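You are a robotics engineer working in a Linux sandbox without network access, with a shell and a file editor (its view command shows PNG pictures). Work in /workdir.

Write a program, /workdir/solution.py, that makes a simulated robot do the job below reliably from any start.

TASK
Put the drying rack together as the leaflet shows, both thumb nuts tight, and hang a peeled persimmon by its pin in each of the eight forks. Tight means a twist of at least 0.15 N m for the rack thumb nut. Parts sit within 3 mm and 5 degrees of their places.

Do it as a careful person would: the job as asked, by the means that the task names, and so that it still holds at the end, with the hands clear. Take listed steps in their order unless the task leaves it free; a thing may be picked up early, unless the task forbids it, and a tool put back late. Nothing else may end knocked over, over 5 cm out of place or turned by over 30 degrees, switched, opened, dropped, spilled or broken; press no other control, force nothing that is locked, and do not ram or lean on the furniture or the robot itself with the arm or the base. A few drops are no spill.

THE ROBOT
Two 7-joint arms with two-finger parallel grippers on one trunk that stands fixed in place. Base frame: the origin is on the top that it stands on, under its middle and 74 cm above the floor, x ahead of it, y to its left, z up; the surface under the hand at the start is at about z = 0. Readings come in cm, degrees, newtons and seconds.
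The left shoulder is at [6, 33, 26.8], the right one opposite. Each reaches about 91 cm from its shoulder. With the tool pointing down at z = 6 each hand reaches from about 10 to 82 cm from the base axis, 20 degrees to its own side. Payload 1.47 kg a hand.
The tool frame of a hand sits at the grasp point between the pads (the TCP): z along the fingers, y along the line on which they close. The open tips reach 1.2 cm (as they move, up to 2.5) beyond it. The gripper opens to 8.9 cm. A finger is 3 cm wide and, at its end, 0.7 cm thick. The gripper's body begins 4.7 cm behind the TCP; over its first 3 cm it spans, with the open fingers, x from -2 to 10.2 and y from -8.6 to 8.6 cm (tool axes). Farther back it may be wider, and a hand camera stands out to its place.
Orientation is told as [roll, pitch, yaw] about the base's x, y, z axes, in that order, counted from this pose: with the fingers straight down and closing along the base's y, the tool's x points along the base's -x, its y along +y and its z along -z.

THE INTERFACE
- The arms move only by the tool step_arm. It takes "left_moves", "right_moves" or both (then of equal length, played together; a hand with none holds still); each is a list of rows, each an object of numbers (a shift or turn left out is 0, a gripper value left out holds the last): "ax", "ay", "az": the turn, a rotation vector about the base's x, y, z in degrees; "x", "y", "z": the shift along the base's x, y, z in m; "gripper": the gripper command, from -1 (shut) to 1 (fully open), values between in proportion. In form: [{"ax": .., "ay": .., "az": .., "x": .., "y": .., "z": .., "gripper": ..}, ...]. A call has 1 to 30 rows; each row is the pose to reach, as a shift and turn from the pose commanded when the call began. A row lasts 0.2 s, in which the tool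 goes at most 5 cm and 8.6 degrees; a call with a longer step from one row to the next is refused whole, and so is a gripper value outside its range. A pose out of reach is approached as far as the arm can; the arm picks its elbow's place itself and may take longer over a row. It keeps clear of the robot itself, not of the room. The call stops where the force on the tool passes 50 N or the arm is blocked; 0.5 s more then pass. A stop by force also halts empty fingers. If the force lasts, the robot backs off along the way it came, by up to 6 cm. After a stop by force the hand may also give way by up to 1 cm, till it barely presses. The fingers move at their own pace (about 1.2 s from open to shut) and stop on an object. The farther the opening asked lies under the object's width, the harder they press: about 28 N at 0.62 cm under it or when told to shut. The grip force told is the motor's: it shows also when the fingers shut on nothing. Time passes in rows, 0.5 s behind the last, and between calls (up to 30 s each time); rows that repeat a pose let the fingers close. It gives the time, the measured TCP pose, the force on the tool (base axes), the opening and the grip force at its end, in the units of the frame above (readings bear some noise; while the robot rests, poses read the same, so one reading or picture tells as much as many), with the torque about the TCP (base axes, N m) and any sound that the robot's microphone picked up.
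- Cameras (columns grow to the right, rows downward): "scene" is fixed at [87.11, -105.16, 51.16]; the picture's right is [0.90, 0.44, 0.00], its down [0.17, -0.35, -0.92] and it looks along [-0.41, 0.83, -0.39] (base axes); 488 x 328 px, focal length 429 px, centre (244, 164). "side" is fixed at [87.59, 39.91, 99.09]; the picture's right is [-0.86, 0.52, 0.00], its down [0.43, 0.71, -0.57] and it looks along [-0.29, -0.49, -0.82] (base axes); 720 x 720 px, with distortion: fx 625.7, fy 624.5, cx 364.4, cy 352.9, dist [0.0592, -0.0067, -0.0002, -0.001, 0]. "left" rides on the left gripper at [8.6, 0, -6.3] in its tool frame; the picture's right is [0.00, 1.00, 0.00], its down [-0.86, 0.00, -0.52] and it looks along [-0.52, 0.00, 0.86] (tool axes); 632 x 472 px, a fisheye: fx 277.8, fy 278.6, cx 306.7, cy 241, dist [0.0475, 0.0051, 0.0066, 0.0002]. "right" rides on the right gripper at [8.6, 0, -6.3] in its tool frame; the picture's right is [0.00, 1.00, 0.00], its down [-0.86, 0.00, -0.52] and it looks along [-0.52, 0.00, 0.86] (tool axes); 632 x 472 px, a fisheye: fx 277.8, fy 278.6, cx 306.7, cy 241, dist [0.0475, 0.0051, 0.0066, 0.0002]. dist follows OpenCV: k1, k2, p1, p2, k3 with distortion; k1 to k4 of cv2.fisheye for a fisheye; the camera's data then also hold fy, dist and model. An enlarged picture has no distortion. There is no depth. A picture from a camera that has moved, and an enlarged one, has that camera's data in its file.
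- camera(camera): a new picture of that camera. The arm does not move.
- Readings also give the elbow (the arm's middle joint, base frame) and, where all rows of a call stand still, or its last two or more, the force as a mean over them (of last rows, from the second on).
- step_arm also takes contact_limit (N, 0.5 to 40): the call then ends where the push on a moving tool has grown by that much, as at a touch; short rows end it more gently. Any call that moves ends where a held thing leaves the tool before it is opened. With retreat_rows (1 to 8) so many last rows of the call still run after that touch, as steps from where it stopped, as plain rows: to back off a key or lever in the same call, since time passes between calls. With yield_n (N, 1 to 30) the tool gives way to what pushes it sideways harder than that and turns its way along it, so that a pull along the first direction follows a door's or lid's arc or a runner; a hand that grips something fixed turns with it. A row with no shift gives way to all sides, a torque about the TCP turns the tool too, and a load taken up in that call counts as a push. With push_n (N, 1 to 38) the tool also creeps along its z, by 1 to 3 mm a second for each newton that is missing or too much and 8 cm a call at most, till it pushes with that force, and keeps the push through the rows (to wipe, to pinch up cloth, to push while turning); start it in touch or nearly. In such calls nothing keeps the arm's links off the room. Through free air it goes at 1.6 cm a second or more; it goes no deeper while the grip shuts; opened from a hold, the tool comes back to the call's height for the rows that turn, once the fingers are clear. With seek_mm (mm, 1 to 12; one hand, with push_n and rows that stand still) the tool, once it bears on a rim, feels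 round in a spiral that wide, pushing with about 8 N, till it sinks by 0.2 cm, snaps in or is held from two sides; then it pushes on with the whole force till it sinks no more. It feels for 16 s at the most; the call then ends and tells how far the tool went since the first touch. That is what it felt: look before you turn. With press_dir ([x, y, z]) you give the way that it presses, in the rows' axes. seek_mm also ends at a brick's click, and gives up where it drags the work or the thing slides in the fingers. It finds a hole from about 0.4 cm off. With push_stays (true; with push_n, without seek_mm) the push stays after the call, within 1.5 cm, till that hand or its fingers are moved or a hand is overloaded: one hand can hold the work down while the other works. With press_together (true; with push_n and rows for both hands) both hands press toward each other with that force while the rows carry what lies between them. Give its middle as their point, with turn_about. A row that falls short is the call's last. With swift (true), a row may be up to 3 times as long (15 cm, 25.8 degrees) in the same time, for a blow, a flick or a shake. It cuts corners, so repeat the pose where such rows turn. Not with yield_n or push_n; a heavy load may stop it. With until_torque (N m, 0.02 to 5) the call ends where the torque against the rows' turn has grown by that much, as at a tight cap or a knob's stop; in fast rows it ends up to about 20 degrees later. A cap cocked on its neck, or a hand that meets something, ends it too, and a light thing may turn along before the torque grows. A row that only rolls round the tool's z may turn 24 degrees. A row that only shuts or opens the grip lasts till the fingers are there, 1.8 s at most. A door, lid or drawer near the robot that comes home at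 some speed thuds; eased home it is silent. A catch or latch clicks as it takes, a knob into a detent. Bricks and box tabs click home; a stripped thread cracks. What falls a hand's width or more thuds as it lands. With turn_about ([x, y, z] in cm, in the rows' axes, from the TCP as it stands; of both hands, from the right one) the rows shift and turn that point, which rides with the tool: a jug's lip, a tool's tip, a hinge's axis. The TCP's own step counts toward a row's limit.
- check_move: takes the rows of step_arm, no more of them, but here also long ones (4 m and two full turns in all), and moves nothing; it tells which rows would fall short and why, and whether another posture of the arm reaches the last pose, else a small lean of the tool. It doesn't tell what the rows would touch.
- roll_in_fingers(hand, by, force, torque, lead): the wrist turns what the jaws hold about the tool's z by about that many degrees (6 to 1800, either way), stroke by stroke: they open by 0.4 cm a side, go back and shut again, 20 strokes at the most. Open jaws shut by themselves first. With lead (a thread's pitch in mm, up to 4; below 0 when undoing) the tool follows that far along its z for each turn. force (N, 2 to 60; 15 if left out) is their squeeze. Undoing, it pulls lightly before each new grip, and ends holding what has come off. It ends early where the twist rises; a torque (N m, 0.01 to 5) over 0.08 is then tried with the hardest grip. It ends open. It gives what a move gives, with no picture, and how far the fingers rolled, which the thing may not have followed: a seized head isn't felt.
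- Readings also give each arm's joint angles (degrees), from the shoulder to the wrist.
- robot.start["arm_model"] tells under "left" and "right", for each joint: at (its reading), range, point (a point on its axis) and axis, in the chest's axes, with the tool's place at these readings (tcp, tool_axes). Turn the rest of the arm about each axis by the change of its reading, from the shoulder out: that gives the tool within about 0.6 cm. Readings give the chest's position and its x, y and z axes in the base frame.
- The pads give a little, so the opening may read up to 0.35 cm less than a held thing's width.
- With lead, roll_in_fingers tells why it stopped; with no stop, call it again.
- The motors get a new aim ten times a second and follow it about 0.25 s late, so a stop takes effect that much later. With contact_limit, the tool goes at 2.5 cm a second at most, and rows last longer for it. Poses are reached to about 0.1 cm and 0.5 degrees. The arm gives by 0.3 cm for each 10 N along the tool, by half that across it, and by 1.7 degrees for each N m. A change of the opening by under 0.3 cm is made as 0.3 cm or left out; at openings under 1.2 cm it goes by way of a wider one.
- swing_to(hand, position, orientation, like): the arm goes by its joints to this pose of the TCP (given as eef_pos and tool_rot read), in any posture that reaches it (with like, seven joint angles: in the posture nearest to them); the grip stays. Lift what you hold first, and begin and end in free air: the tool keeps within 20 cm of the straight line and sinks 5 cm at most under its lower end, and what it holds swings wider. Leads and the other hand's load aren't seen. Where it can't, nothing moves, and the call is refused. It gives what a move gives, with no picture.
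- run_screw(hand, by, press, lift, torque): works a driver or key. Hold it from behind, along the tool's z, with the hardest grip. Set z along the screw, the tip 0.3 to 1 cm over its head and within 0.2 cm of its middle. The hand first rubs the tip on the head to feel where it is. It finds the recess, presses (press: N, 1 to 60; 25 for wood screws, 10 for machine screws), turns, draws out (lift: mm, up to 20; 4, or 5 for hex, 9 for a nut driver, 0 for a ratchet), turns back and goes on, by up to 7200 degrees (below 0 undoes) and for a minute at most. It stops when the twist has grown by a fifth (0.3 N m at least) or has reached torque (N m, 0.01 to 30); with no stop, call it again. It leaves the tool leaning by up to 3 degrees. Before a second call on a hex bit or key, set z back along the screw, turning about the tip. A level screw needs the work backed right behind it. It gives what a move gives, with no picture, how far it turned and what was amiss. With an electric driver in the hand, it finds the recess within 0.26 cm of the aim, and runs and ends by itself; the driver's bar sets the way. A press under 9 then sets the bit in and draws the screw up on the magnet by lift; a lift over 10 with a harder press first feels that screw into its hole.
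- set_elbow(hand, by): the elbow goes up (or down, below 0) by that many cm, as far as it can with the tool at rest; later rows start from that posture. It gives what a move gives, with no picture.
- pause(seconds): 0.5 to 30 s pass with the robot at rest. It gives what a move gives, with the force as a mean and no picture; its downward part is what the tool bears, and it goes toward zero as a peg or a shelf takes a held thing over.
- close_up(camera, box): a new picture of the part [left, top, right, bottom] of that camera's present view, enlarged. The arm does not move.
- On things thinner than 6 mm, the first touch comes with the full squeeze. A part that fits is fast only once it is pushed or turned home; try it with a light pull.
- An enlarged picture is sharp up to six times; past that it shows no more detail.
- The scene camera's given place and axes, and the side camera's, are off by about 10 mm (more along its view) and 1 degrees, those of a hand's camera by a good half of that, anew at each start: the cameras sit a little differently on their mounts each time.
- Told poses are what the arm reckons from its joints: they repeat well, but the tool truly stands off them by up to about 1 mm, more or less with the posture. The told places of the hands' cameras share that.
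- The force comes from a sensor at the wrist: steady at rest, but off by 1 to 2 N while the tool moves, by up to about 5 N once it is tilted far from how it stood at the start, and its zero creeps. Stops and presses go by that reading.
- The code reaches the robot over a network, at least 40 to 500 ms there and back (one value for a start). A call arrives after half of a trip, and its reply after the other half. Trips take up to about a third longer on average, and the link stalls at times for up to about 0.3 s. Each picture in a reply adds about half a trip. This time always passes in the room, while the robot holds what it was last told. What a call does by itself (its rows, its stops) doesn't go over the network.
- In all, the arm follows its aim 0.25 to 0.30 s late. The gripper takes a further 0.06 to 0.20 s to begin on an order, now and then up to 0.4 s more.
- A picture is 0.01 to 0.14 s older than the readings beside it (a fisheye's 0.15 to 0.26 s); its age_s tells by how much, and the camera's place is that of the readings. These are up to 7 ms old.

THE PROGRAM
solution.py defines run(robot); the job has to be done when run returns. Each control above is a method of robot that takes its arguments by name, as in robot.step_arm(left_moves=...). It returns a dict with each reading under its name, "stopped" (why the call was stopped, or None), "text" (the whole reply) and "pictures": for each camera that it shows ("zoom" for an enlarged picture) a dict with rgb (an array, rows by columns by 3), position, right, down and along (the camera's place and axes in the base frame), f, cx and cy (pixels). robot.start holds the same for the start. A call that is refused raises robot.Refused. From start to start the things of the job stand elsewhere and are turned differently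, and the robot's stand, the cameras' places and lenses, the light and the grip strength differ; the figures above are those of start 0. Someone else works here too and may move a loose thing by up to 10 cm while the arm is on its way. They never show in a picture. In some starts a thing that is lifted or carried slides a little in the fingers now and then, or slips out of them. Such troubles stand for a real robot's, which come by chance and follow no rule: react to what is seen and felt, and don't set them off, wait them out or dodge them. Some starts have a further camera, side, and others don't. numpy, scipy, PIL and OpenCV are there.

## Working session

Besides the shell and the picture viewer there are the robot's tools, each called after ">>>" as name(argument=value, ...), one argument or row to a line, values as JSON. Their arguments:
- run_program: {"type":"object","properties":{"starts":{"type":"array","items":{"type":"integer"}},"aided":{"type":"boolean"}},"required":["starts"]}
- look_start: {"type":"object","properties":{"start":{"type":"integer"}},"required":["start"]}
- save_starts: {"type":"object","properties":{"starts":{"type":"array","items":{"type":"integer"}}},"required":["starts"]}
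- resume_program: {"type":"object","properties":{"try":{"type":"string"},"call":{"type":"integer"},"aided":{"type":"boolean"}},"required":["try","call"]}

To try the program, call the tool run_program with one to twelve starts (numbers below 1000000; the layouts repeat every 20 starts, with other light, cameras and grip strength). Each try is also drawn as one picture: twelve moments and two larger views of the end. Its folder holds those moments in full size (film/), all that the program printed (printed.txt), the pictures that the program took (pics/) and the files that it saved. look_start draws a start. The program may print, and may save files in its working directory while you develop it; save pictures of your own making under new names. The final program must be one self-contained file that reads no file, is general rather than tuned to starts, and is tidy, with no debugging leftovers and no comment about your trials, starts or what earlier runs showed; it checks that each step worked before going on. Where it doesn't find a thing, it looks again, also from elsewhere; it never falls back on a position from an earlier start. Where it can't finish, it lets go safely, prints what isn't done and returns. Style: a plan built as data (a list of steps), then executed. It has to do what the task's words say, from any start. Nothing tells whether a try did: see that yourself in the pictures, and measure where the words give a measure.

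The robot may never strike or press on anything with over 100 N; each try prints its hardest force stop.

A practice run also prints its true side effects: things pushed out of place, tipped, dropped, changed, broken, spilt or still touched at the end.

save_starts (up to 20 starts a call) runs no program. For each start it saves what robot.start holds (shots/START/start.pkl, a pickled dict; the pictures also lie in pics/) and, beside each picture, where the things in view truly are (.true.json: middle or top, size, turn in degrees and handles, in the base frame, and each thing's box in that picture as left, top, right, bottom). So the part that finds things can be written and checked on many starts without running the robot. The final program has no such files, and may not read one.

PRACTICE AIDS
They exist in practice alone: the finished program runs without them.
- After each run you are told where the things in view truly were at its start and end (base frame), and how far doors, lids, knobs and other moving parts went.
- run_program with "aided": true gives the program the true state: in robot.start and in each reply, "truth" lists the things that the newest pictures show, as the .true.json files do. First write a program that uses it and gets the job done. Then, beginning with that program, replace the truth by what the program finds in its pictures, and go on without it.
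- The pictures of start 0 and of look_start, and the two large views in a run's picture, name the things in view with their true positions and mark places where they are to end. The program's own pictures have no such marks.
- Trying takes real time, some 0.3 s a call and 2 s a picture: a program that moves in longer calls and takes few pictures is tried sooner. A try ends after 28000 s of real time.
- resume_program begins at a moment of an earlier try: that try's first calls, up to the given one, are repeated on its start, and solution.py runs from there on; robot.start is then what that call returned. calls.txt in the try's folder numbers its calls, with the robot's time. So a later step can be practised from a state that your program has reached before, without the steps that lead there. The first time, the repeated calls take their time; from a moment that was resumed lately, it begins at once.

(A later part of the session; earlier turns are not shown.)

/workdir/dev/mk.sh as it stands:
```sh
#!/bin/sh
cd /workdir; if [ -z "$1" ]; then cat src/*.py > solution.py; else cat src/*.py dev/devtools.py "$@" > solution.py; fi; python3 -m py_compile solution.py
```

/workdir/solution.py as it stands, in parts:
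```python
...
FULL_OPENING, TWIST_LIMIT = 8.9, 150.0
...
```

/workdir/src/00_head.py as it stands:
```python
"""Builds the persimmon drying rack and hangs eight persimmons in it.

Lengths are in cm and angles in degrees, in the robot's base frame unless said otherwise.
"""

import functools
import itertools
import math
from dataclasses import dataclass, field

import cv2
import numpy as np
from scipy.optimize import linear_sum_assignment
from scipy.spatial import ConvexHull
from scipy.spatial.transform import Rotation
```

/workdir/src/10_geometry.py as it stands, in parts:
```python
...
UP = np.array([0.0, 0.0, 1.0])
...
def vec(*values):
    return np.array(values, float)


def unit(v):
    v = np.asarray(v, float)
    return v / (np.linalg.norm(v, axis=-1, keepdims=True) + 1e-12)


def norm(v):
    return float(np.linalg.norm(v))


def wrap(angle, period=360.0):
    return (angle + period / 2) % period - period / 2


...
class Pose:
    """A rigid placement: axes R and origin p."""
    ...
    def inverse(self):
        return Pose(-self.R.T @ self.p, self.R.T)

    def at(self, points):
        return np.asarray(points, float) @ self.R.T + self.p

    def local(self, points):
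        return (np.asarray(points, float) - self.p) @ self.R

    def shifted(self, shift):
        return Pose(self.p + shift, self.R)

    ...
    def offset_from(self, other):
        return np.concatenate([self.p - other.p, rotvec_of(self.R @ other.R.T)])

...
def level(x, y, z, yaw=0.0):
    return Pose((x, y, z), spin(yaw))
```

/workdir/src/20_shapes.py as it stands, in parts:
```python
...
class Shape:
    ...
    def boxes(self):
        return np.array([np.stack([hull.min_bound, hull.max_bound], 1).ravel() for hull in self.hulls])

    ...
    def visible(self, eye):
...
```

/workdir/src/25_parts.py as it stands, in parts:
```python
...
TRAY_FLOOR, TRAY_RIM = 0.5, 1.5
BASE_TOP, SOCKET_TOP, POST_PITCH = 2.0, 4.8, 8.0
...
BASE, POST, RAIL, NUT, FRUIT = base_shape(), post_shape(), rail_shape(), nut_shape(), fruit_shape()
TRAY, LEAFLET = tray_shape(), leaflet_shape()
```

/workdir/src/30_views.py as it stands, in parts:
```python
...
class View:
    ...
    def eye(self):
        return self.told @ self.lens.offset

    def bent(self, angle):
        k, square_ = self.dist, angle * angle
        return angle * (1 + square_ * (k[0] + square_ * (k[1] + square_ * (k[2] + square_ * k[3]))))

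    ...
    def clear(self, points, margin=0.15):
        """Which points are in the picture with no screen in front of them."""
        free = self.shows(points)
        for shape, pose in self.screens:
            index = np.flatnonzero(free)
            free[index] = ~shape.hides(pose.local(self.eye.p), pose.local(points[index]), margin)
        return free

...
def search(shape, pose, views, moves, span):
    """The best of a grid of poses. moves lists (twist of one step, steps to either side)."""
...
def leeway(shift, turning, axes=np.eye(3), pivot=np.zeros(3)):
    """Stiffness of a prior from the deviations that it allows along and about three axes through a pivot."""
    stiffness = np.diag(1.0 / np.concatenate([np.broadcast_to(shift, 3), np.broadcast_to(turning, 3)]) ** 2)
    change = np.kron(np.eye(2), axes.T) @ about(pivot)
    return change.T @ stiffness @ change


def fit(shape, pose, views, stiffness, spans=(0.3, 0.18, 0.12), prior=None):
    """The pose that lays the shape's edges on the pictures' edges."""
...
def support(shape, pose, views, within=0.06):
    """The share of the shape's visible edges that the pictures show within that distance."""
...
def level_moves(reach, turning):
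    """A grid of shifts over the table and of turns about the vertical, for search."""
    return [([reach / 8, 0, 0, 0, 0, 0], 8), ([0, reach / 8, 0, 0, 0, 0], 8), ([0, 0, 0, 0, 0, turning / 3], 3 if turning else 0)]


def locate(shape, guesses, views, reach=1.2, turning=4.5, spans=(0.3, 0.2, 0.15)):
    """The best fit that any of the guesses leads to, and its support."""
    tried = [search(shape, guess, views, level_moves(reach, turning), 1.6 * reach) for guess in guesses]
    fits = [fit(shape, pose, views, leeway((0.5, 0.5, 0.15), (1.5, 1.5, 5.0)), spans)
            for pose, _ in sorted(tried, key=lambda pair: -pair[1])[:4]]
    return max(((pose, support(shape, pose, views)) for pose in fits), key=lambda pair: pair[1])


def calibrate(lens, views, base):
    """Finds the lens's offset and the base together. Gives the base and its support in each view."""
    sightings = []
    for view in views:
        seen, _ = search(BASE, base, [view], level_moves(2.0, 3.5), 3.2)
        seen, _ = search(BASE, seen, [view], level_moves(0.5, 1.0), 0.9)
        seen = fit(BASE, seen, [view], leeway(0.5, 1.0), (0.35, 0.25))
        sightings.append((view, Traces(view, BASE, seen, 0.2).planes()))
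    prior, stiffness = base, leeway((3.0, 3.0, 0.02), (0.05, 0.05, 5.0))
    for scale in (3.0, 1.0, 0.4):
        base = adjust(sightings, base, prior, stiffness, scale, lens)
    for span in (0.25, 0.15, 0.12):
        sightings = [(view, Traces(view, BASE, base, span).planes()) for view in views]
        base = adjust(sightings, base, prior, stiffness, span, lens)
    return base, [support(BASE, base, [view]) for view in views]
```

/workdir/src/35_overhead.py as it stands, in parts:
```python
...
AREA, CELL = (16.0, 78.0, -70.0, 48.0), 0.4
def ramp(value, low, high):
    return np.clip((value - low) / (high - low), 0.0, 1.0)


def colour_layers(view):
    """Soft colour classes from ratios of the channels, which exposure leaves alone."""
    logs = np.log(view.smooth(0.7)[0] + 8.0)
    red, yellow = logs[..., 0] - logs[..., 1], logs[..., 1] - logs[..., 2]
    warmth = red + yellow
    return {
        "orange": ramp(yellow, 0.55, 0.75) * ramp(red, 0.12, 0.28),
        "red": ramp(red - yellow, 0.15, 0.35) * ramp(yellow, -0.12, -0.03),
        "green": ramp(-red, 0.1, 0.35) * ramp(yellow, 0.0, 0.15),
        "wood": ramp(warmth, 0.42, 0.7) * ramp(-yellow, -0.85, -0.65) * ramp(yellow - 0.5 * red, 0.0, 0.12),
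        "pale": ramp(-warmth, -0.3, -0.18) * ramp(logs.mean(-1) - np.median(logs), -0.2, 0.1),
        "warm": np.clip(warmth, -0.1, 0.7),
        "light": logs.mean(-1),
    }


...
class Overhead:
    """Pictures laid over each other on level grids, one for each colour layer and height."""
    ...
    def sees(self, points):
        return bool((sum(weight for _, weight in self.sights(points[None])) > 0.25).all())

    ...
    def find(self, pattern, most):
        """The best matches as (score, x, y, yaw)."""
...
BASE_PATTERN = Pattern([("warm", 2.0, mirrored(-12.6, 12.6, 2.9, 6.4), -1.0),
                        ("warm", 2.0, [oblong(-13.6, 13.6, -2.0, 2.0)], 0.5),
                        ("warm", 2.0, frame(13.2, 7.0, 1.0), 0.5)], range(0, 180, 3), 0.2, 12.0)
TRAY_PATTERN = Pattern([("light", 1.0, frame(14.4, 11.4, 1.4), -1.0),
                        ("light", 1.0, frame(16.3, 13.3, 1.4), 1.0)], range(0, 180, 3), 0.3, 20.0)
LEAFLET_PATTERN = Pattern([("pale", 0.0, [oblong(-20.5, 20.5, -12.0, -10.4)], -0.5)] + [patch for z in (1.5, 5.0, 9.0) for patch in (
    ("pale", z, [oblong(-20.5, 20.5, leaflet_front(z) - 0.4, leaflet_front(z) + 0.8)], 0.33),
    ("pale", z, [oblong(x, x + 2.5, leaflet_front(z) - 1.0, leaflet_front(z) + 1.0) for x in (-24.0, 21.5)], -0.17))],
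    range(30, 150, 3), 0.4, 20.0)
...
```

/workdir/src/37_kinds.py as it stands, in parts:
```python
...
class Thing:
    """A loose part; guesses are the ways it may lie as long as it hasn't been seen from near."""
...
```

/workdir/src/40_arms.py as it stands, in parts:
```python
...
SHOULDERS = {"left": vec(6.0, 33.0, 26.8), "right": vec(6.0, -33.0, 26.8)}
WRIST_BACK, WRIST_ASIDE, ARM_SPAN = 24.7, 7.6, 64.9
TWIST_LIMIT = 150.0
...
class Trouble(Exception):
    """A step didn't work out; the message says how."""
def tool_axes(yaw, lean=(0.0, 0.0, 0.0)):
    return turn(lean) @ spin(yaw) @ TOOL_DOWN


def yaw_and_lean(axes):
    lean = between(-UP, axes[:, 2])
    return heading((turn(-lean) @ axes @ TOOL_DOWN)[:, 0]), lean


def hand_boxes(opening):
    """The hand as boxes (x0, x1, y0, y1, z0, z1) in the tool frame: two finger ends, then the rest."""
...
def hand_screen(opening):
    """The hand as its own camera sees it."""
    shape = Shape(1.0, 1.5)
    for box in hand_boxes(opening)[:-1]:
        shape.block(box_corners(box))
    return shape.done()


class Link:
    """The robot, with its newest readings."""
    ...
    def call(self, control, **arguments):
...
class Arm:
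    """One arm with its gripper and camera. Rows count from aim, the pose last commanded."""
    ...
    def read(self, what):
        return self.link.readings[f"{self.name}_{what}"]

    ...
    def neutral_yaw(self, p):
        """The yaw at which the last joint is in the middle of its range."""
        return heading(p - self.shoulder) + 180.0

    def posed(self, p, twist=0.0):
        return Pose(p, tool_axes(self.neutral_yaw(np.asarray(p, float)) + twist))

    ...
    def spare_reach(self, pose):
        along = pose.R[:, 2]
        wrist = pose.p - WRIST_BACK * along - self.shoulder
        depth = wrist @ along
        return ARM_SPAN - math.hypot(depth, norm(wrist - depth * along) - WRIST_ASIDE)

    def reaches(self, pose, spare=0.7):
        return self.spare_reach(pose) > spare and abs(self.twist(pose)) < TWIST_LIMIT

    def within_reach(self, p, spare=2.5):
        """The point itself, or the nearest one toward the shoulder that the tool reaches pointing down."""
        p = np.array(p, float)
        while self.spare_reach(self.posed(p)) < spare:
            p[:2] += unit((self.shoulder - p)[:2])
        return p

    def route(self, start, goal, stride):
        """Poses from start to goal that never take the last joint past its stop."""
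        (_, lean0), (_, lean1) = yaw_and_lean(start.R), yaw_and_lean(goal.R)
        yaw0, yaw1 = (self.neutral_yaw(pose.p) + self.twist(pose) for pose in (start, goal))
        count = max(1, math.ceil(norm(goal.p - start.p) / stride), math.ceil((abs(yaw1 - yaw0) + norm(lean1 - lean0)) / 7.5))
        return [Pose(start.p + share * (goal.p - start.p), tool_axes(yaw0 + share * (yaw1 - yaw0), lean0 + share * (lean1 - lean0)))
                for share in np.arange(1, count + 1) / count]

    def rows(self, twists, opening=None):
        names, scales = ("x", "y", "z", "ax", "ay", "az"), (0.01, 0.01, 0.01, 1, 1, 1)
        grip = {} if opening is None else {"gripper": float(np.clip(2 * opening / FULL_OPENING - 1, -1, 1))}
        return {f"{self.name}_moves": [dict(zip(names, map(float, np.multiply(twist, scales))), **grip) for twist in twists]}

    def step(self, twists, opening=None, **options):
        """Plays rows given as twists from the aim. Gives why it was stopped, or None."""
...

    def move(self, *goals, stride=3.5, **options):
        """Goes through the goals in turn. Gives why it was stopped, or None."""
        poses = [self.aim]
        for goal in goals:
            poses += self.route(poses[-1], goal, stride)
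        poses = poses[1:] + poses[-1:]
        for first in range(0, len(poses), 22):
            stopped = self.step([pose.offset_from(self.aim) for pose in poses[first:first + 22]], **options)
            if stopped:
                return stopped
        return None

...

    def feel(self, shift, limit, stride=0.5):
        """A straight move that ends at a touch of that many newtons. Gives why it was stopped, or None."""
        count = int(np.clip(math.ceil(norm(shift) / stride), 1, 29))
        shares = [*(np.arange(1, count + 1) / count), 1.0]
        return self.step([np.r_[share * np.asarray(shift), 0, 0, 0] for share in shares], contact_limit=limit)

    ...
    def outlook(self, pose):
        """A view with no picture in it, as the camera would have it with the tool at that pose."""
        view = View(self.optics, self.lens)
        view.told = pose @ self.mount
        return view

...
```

```bash
cd /workdir; python3 - <<'E'
s=open('src/30_views.py').read()
a=s.index('def locate'); b=s.index('def calibrate')
s=s[:a]+'''ON_TABLE = leeway((1.0, 1.0, 0.03), (0.1, 0.1, 5.0))
RESTING = leeway((0.5, 0.5, 0.15), (1.5, 1.5, 5.0))


def locate(shape, guesses, views, stiffness, reach=1.2, turning=4.5, spans=(0.3, 0.2, 0.15)):
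    """The best fit that any of the guesses leads to, and its support."""
    tried = [search(shape, guess, views, level_moves(reach, turning), 1.6 * reach) for guess in guesses]
    fits = [fit(shape, pose, views, stiffness, spans) for pose, _ in sorted(tried, key=lambda pair: -pair[1])[:4]]
    return max(((pose, support(shape, pose, views)) for pose in fits), key=lambda pair: pair[1])


'''+s[b:]
s=s.replace('prior, stiffness = base, leeway((3.0, 3.0, 0.02), (0.05, 0.05, 5.0))','prior = base').replace('prior, stiffness, scale, lens)\n    for span','prior, ON_TABLE, scale, lens)\n    for span').replace('prior, stiffness, span, lens)','prior, ON_TABLE, span, lens)')
s=s.replace('''    def bent(self''','''    def behind(self, screens):
        """The same view with more things in the way."""
        view = copy.copy(self)
        view.screens = self.screens + list(screens)
        return view

    def bent(self''')
open('src/30_views.py','w').write(s)
s=open('src/00_head.py').read().replace('import functools','import copy\nimport functools'); open('src/00_head.py','w').write(s)
s=open('src/35_overhead.py').read()
s=s.replace('''ramp(yellow - 0.5 * red, 0.0, 0.12),''','''ramp(yellow - 0.5 * red, 0.0, 0.12)
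        * ramp(red - 0.5 * yellow, -0.08, 0.04),''')
open('src/35_overhead.py','w').write(s)

s=open('src/40_arms.py').read()
a=s.index('    def route('); b=s.index('    def rows(')
s=s[:a]+'''    def forearm(self, pose):
        """Points along the forearm, from the wrist toward the raised elbow."""
        along = pose.R[:, 2]
        back = pose.p - WRIST_BACK * along
        inward = self.shoulder - back
        wrist = back + WRIST_ASIDE * unit(inward - (inward @ along) * along)
        way, span = unit(wrist - self.shoulder), norm(wrist - self.shoulder)
        ahead = min((span ** 2 + UPPER_ARM ** 2 - (ARM_SPAN - UPPER_ARM) ** 2) / (2 * span), UPPER_ARM)
        elbow = self.shoulder + ahead * way + math.sqrt(max(UPPER_ARM ** 2 - ahead ** 2, 0.0)) * unit(UP - way[2] * way)
        return np.linspace(wrist, elbow, 8)

    def route(self, start, goal, stride=3.5, by=()):
        """Poses from start to goal, by way of points, that never take the last joint past its stop."""
        corners = np.array([start.p, *by, goal.p])
        lengths = np.r_[0.0, np.cumsum(np.linalg.norm(np.diff(corners, axis=0), axis=1) + 1e-9)]
        turn0, turn1 = (np.r_[self.twist(pose), yaw_and_lean(pose.R)[1]] for pose in (start, goal))
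        count = math.ceil(lengths[-1] / stride + (abs(turn1[0] - turn0[0]) + norm(turn1[1:] - turn0[1:])) / 7.5)
        poses = []
        for share in np.arange(1, count + 1) / count:
            p = vec(*(np.interp(share * lengths[-1], lengths, corners[:, axis]) for axis in range(3)))
            twist, *lean = turn0 + share * (turn1 - turn0)
            poses.append(Pose(p, tool_axes(self.neutral_yaw(p) + twist, lean)))
        return poses

'''+s[b:]
s=s.replace('WRIST_BACK, WRIST_ASIDE, ARM_SPAN = 24.7, 7.6, 64.9','WRIST_BACK, WRIST_ASIDE, UPPER_ARM, ARM_SPAN, ARM_RADIUS = 24.7, 7.6, 29.7, 64.9, 6.0')
a=s.index('    def move('); b=s.index('    def feel(')
s=s[:a]+'''    def follow(self, poses):
        """Goes through free air along poses that lie a row apart, and has to arrive."""
        poses = poses + poses[-1:]
        for first in range(0, len(poses), 22):
            stopped = self.step([pose.offset_from(self.aim) for pose in poses[first:first + 22]])
            if stopped:
                raise Trouble(f"the {self.name} hand was stopped: {stopped}")
        error = self.pose.offset_from(poses[-1])
        if norm(error[:3]) > 1.0 or norm(error[3:]) > 4.0:
            raise Trouble(f"the {self.name} hand fell short of its goal")

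    def go(self, *goals, stride=3.5):
        poses = [self.aim]
        for goal in goals:
            poses += self.route(poses[-1], goal, stride)
        self.follow(poses[1:])

'''+s[b:]
open('src/40_arms.py','w').write(s)
E
cat > src/50_scene.py <<'E'
# ------------------------------------------------------------ what is where

def box_gaps(points, boxes):
    """For each box, the signed distance of the nearest point."""
    if not len(points):
        return np.full(len(boxes), 99.0)
    out = np.maximum(boxes[:, 0::2] - points[:, None], points[:, None] - boxes[:, 1::2])
    return (np.linalg.norm(np.maximum(out, 0.0), axis=2) + np.minimum(out.max(2), 0.0)).min(0)


def gaps(cloud, pose, boxes, floor=0.0):
    """For each box that rides with the pose, how far it keeps from the cloud and from the floor."""
    points = pose.local(cloud)
    points = points[((points > boxes[:, 0::2].min(0) - 5.0) & (points < boxes[:, 1::2].max(0) + 5.0)).all(1)]
    lowest = pose.p[2] + np.minimum(boxes[:, 0::2] * pose.R[2], boxes[:, 1::2] * pose.R[2]).sum(1)
    return box_gaps(points, boxes), lowest - floor


@dataclass(eq=False)
class Place:
    """Where a part belongs, in the frame of the rack's base; seen is where it was last found there."""

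    name: str
    kind: Kind
    seat: Pose
    seen: Pose = None


class Scene:
    """The base, the trays, the leaflet, and the loose and the placed parts."""

    def __init__(self, places):
        self.places = places
        self.base = None
        self.trays, self.leaflets, self.loose = [], [], []
        self.mistaken = []

    def placed(self, kind=None):
        return [place for place in self.places if place.seen and kind in (None, place.kind)]

    def mounted(self, but=None):
        """The leaflet and the placed parts, as shapes with their poses."""
        return [(LEAFLET, pose) for pose in self.leaflets] + [
            (place.kind.shape, self.base @ place.seen) for place in self.placed() if place is not but]

    def solids(self, but=None):
        return [(BASE, self.base), *((TRAY, pose) for pose in self.trays), *self.mounted(but),
                *((thing.kind.shape, thing.pose) for thing in self.loose if thing is not but)]

    def cloud(self, but=None, above=0.0):
        points = np.vstack([pose.at(shape.cloud) for shape, pose in self.solids(but)])
        return points[points[:, 2] > above]

    def screens(self, p, but=None):
        """What may stand in the way of a look at that point."""
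        return [(shape, pose) for shape, pose in self.solids(but) if shape is LEAFLET
                or shape is not TRAY and np.linalg.norm(pose.at(shape.cloud[::7]) - p, axis=1).min() < 14.0]

    def floor(self, p):
        tops = [(self.base, (14.0, 7.5), BASE_TOP)] + [(tray, (15.3, 12.3), TRAY_FLOOR) for tray in self.trays]
        return next((top for pose, half, top in tops if (np.abs(pose.local(p)[:2]) < half).all()), 0.0)

    def find_base(self, views):
        found = Overhead([view.behind((LEAFLET, pose) for pose in self.leaflets) for view in views]).find(BASE_PATTERN, 1)
        if not found:
            raise Trouble("the rack's base isn't to be seen")
        _, x, y, yaw = found[0]
        self.base = level(x, y, 0.0, self.base.yaw + wrap(yaw - self.base.yaw, 180.0) if self.base else yaw)

    def find_furniture(self, views):
        overhead = Overhead(views)
        for poses, shape, pattern, most in ((self.leaflets, LEAFLET, LEAFLET_PATTERN, 1), (self.trays, TRAY, TRAY_PATTERN, 2)):
            found = [locate(shape, [level(x, y, 0.0, yaw)], views, ON_TABLE, 1.2, 3.0, (0.5, 0.3))[0]
                     for _, x, y, yaw in overhead.find(pattern, most)]
            poses[:] = found + [old for old in poses if all(norm(old.p - new.p) > 20.0 for new in found)][:most - len(found)]

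    def follow_base(self, views):
        """Finds the base anew if it no longer shows where it was."""
        if support(BASE, self.base, [view.behind(self.mounted()) for view in views], 0.2) < 0.35:
            before = self.base
            self.find_base(views)
            options = []
            for guess in (before, self.base):
                self.base = guess
                options.append(locate(BASE, [guess], [view.behind(self.mounted()) for view in views], ON_TABLE, 1.5))
            self.base = max(options, key=lambda pair: pair[1])[0]

    def find_loose(self, views, held=None):
        """Replaces the loose parts by those that the views show; each kind hides what lies behind it from the next."""
        views = [view.behind(self.mounted()) for view in views]
        before, self.loose = self.loose, []
        for kind in KINDS:
            wanted = kind.count - len(self.placed(kind)) - (held is kind)
            if not wanted:
                continue
            overhead, found = Overhead(views), []
            for thing in sorted(self.candidates(kind, overhead, wanted), key=lambda thing: -thing.merit):
                if len(found) < wanted and all(norm(thing.middle - other.middle) > 2.4 for other in found):
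                    found.append(thing)
            unseen = [thing for thing in before if thing.kind is kind and not overhead.sees(thing.middle[None])]
            self.loose += (found + unseen)[:wanted]
            views = [view.behind((kind.shape, thing.pose) for thing in found) for view in views]

    def candidates(self, kind, overhead, wanted):
        for pattern, attitudes in kind.rests:
            for score, x, y, yaw in overhead.find(pattern, wanted + 2):
                spot = vec(x, y, self.floor(vec(x, y, 0.0)))
                guesses = [level(*spot, yaw) @ attitude for attitude in attitudes]
                nearest = sorted(overhead.views, key=lambda view: norm(view.eye.p - spot))[:3]
                pose, shown = locate(kind.shape, guesses, nearest, RESTING)
                thing = Thing(kind, pose, guesses, score * shown)
                thing.merit *= 0.3 ** sum(wrong is kind and norm(thing.middle - p) < 2.0 for wrong, p in self.mistaken)
                yield thing

    def agrees_with(self, view):
        """Whether the base and the loose parts that lie in full view show where they are thought to be."""
        for but, shape, pose in [(None, BASE, self.base)] + [(thing, thing.kind.shape, thing.pose) for thing in self.loose]:
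            seen = view.behind(self.mounted() if but is None else self.screens(pose.p, but))
            points = pose.at(shape.points[shape.visible(pose.local(view.eye.p))])
            if norm(pose.p - view.eye.p) < 40.0 and seen.clear(points).mean() > 0.7 and support(shape, pose, [seen], 0.2) < 0.3:
                return False
        return True


E
cat > src/60_planning.py <<'E'
# ------------------------------------------------------------------ planning

@dataclass
class Hold:
    """A part in a hand: its pose in the tool frame, and the grip it was taken with."""

    arm: Arm
    kind: Kind
    grip: Grip
    pose: Pose

    def tool(self, pose):
        """The tool pose that brings the part to that pose."""
        return pose @ self.pose.inverse()

    @property
    def now(self):
        return self.arm.pose @ self.pose


def backed(pose, distance):
    return pose.shifted(-distance * pose.R[:, 2])


def clearance(arm, pose, opening, cloud, floor=0.0):
    """How far the hand and forearm keep from the cloud; the finger ends, which are placed best, need less."""
    beside, over = gaps(cloud, pose, hand_boxes(opening), floor)
    if over[:2].min() < 0.1 or over[2:].min() < 0.5:
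        return -1.0
    forearm = arm.forearm(pose)
    arm_gap = min(np.linalg.norm(cloud[::3, None] - forearm, axis=2).min(initial=99.0), forearm[:, 2].min()) - ARM_RADIUS
    return min(beside[:2].min() + 0.4, beside[2:].min(), arm_gap)


def strain(arm, pose):
    """A cost for poses near the ends of the arm's range."""
    return (abs(arm.twist(pose)) / TWIST_LIMIT) ** 2 + 0.1 * max(0.0, 5.0 - arm.spare_reach(pose))


def grasps(scene, arm, thing, grips_):
    """The grips that the arm can come at freely, each with the opening to come with, best first."""
    floor = scene.floor(thing.middle)
    cloud = scene.cloud(thing, floor + 0.25)
    found = []
    for grip in grips_:
        pose = grip.tool(thing.pose)
        if pose.R[2, 2] > -0.45 or abs(pose.R[2, 1]) > 0.35 or not all(arm.reaches(backed(pose, d)) for d in (0.0, 5.0)):
            continue
        for spare, cost in ((2.0, 0.0), (1.0, 0.6)):
            room = min(clearance(arm, backed(pose, d), grip.width + spare, cloud, floor) for d in (0.0, 2.5, 5.0))
            if room > 0.55:
                found.append((cost + grip.cost + strain(arm, pose) - 2.0 * min(room, 1.5), grip, grip.width + spare))
    return [entry[1:] for entry in sorted(found, key=lambda entry: entry[0])]


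def vantage(scene, arm, shape, pose, but, height):
    """A tool pose, that high over a thing or higher, with a free view of it."""
    points = pose.at(shape.cloud[::5])
    middle, cloud, screens = points.mean(0), scene.cloud(None, 3.0), scene.screens(pose.p, but)
    options = []
    for rise, twist in itertools.product((0.0, 4.0, 8.0, 14.0), range(-120, 121, 40)):
        tool = arm.posed(arm.within_reach([*middle[:2], points[:, 2].max() + height + rise]), twist)
        if clearance(arm, tool, FULL_OPENING, cloud) > 2.5:
            shown = arm.outlook(tool).behind(screens + [(hand_screen(FULL_OPENING), tool)]).clear(points).mean()
            options.append((4.0 * shown - 0.1 * rise - 0.3 * strain(arm, tool), tool))
    if not options:
        raise Trouble("there is no room to look from")
    return max(options, key=lambda option: option[0])[1]


def way_to(scene, arm, goal, hold=None):
    """Poses that lead up, across and down to the goal; a part is carried no higher than it has to be."""
    start, cloud = arm.aim, scene.cloud(None, 1.6)
    corners = [scene.base.at([21.0 * x, 13.0 * y, 0.0]) for x, y in ((1, 1), (1, -1), (-1, -1), (-1, 1))]
    detours = [[]] + ([[corners[(i + k * turn_) % 4] for k in range(count)] for i in range(4)
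                       for count, turn_ in ((1, 1), (2, 1), (2, -1))] if hold else [])
    lowest = max(start.p[2], goal.p[2]) if hold else max(min(start.p[2], goal.p[2]), EMPTY_HAND_HEIGHT)
    options = []
    for rise, detour in itertools.product(np.arange(0.0, 22.0, 1.5), detours):
        points = [start.p, *detour, goal.p]
        options.append((sum(norm((b - a)[:2]) for a, b in zip(points, points[1:])) + 12.0 * rise, lowest + rise, detour))

    def free(pose):
        if not arm.reaches(pose, 0.3) or clearance(arm, pose, arm.opening, cloud) < 2.0:
            return False
        return not hold or min(gap.min() for gap in gaps(cloud, pose @ hold.pose, hold.kind.shape.boxes, 3.0)) > 1.2

    def raised(pose, z):
        high = Pose([*pose.p[:2], max(z, pose.p[2])], pose.R)
        while arm.spare_reach(high) < min(0.7, arm.spare_reach(pose)):
            high = high.shifted(0.5 * unit((arm.shoulder - high.p) * [1, 1, 0]))
        return high

    for _, z, detour in sorted(options, key=lambda option: option[0]):
        first, last = raised(start, z), raised(goal, z)
        across = arm.route(first, last, by=[arm.within_reach([*p[:2], z], 1.0) for p in detour])
        if all(free(pose) for pose in across[::-1]):
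            return arm.route(start, first, 2.5) + across + arm.route(last, goal, 2.5)
    raise Trouble(f"there is no free way for the {arm.name} hand")


EMPTY_HAND_HEIGHT = 23.0


def free_spots(scene, radius, avoid):
    """Level spots between the trays and in them with nothing within radius, the roomiest first."""
    outline = ConvexHull(np.vstack([pose.at(shape.cloud)[:, :2] for shape, pose in scene.solids() if shape in (TRAY, BASE)]))
    cloud = np.vstack([scene.cloud(None, TRAY_FLOOR + 0.1), *avoid])[:, :2]
    grid = np.array(list(itertools.product(np.arange(*AREA[:2], 2.0), np.arange(*AREA[2:], 2.0))))
    grid = grid[(grid @ outline.equations[:, :2].T + outline.equations[:, 2]).max(1) < -2.0]
    room, _ = cKDTree(cloud).query(grid)
    return [(vec(*grid[i], scene.floor(vec(*grid[i], 0.0))), room[i]) for i in np.argsort(-room) if room[i] > radius]


E
sed -i 's/from scipy.spatial import ConvexHull/from scipy.spatial import ConvexHull, cKDTree/' src/00_head.py
cat > dev/e13.py <<'E'
def run(robot):
    link=Link(robot); L=Arm(link,'left'); R=Arm(link,'right')
    r=link.call('check_move',right_moves=[dict(x=0.1),dict(x=0.8),dict(x=0.1,ay=60),dict(x=0.1,az=170)]); print({k:v for k,v in r.items() if k!='pictures'})
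    r=link.call('check_move',right_moves=[dict(x=0.1),dict(x=0.1,z=-0.05)]); print({k:v for k,v in r.items() if k!='pictures'})
E
dev/mk.sh dev/e13.py
```

```text
(no output)
```

>>> run_program(
  starts=[2],
  aided=true,
)

```text
start 2: the program ran to its end; ended at 0 s after 2 calls; force stops 0; side effects: none; picture: runs/017_start2/film.png
truly, at the start (base frame, cm): drying rack base middle [51.8, -4.5, 2.4], turned 176.0 degrees; rack post middle [41.5, -42.5, 7.1], turned 90.0 degrees; rack post middle [41.5, -33.5, 7.1], turned 90.0 degrees; fork rail middle [52.0, 27.4, 2.3], turned -179.0 degrees; peeled persimmon middle [62.5, -46.2, 3.8], turned 90.0 degrees; peeled persimmon middle [62.5, -38.0, 3.8], turned 127.0 degrees; peeled persimmon middle [66.8, -21.9, 3.3], turned 14.0 degrees; peeled persimmon middle [53.5, -46.2, 3.8], turned -159.0 degrees; peeled persimmon middle [53.5, -38.0, 3.8], turned -122.0 degrees; peeled persimmon middle [53.5, -29.8, 3.8], turned -85.0 degrees; peeled persimmon middle [62.7, 15.5, 3.8], turned -47.0 degrees; peeled persimmon middle [54.2, 15.4, 3.8], turned -10.0 degrees; rack thumb nut middle [47.7, 14.1, 1.5], turned -91.0 degrees; rack thumb nut middle [39.6, 12.3, 1.5], turned -151.0 degrees; fork rail tray middle [52.1, 22.4, 0.8], turned 91.0 degrees; drying rack leaflet middle [24.2, -6.5, 13.3], turned 92.0 degrees
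truly, at the end (base frame, cm): drying rack base middle [51.8, -4.5, 2.4], turned 176.0 degrees; rack post middle [41.5, -42.5, 7.1], turned 90.0 degrees; rack post middle [41.5, -33.5, 7.1], turned 90.0 degrees; fork rail middle [52.0, 27.4, 2.3], turned -179.0 degrees; peeled persimmon middle [62.5, -46.2, 3.8], turned 90.0 degrees; peeled persimmon middle [62.5, -38.0, 3.8], turned 127.0 degrees; peeled persimmon middle [66.8, -21.9, 3.3], turned 14.0 degrees; peeled persimmon middle [53.5, -46.2, 3.8], turned -159.0 degrees; peeled persimmon middle [53.5, -38.0, 3.8], turned -122.0 degrees; peeled persimmon middle [53.5, -29.8, 3.8], turned -85.0 degrees; peeled persimmon middle [62.7, 15.5, 3.8], turned -47.0 degrees; peeled persimmon middle [54.2, 15.4, 3.8], turned -10.0 degrees; rack thumb nut middle [47.7, 14.1, 1.5], turned -91.0 degrees; rack thumb nut middle [39.6, 12.3, 1.5], turned -151.0 degrees; fork rail tray middle [52.1, 22.4, 0.8], turned 91.0 degrees; drying rack leaflet middle [24.2, -6.5, 13.3], turned 92.0 degrees
, 'centre': [52.1, 22.4, 0.8], 'size': [26.0, 32.0, 1.5], 'yaw': 91.0, 'tilt': 0, 'foot_top_z': [0.0, 1.5]}, {'name': 'drying rack leaflet', 'centre': [24.2, -6.5, 13.3], 'size': [42.0, 19.3, 26.5], 'yaw': 92.0, 'tilt': 0, 'foot_top_z': [0.0, 26.5]}]}
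{'stopped': None, 'text': 'every row is in reach', 'every row is in reach': '', 'truth': [{'name': 'drying rack base', 'centre': [51.8, -4.5, 2.4], 'size': [28.0, 15.0, 4.8], 'yaw': 176.0, 'tilt': 0, 'foot_top_z': [0.0, 4.8]}, {'name': 'rack post', 'centre': [41.5, -42.5, 7.1], 'size': [2.0, 2.0, 13.2], 'yaw': 90.0, 'tilt': 0, 'foot_top_z': [0.5, 13.7]}, {'name': 'rack post', 'centre': [41.5, -33.5, 7.1], 'size': [2.0, 2.0, 13.2], 'yaw': 90.0, 'tilt': 0, 'foot_top_z': [0.5, 13.7]}, {'name': 'fork rail', 'centre': [52.0, 27.4, 2.3], 'size': [27.0, 12.2, 1.6], 'yaw': -179.0, 'tilt': 0, 'foot_top_z': [1.5, 3.1]}, {'name': 'peeled persimmon', 'centre': [62.5, -46.2, 3.8], 'size': [5.3, 5.3, 6.5], 'yaw': 90.0, 'tilt': 0, 'foot_top_z': [0.5, 7.0]}, {'name': 'peeled persimmon', 'centre': [62.5, -38.0, 3.8], 'size': [5.3, 5.3, 6.5], 'yaw': 127.0, 'tilt': 0, 'foot_top_z': [0.5, 7.0]}, {'name': 'peeled persimmon', 'centre': [66.8, -21.9, 3.3], 'size': [5.3, 5.3, 6.5], 'yaw': 14.0, 'tilt': 0, 'foot_top_z': [0.0, 6.5]}, {'name': 'peeled persimmon', 'centre': [53.5, -46.2, 3.8], 'size': [5.3, 5.3, 6.5], 'yaw': -159.0, 'tilt': 0, 'foot_top_z': [0.5, 7.0]}, {'name': 'peeled persimmon', 'centre': [53.5, -38.0, 3.8], 'size': [5.3, 5.3, 6.5], 'yaw': -122.0, 'tilt': 0, 'foot_top_z': [0.5, 7.0]}, {'name': 'peeled persimmon', 'centre': [53.5, -29.8, 3.8], 'size': [5.3, 5.3, 6.5], 'yaw': -85.0, 'tilt': 0, 'foot_top_z': [0.5, 7.0]}, {'name': 'peeled persimmon', 'centre': [62.7, 15.5, 3.8], 'size': [5.3, 5.3, 6.5], 'yaw': -47.0, 'tilt': 0, 'foot_top_z': [0.5, 7.0]}, {'name': 'peeled persimmon', 'centre': [54.2, 15.4, 3.8], 'size': [5.3, 5.3, 6.5], 'yaw': -10.0, 'tilt': 0, 'foot_top_z': [0.5, 7.0]}, {'name': 'rack thumb nut', 'centre': [47.7, 14.1, 1.5], 'size': [2.8, 2.8, 1.9], 'yaw': -91.0, 'tilt':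 0, 'foot_top_z': [0.5, 2.4]}, {'name': 'rack thumb nut', 'centre': [39.6, 12.3, 1.5], 'size': [2.8, 2.8, 1.9], 'yaw': -151.0, 'tilt': 0, 'foot_top_z': [0.5, 2.4]}, {'name': 'fork rail tray', 'centre': [52.1, 22.4, 0.8], 'size': [26.0, 32.0, 1.5], 'yaw': 91.0, 'tilt': 0, 'foot_top_z': [0.0, 1.5]}, {'name': 'drying rack leaflet', 'centre': [24.2, -6.5, 13.3], 'size': [42.0, 19.3, 26.5], 'yaw': 92.0, 'tilt': 0, 'foot_top_z': [0.0, 26.5]}]}
```

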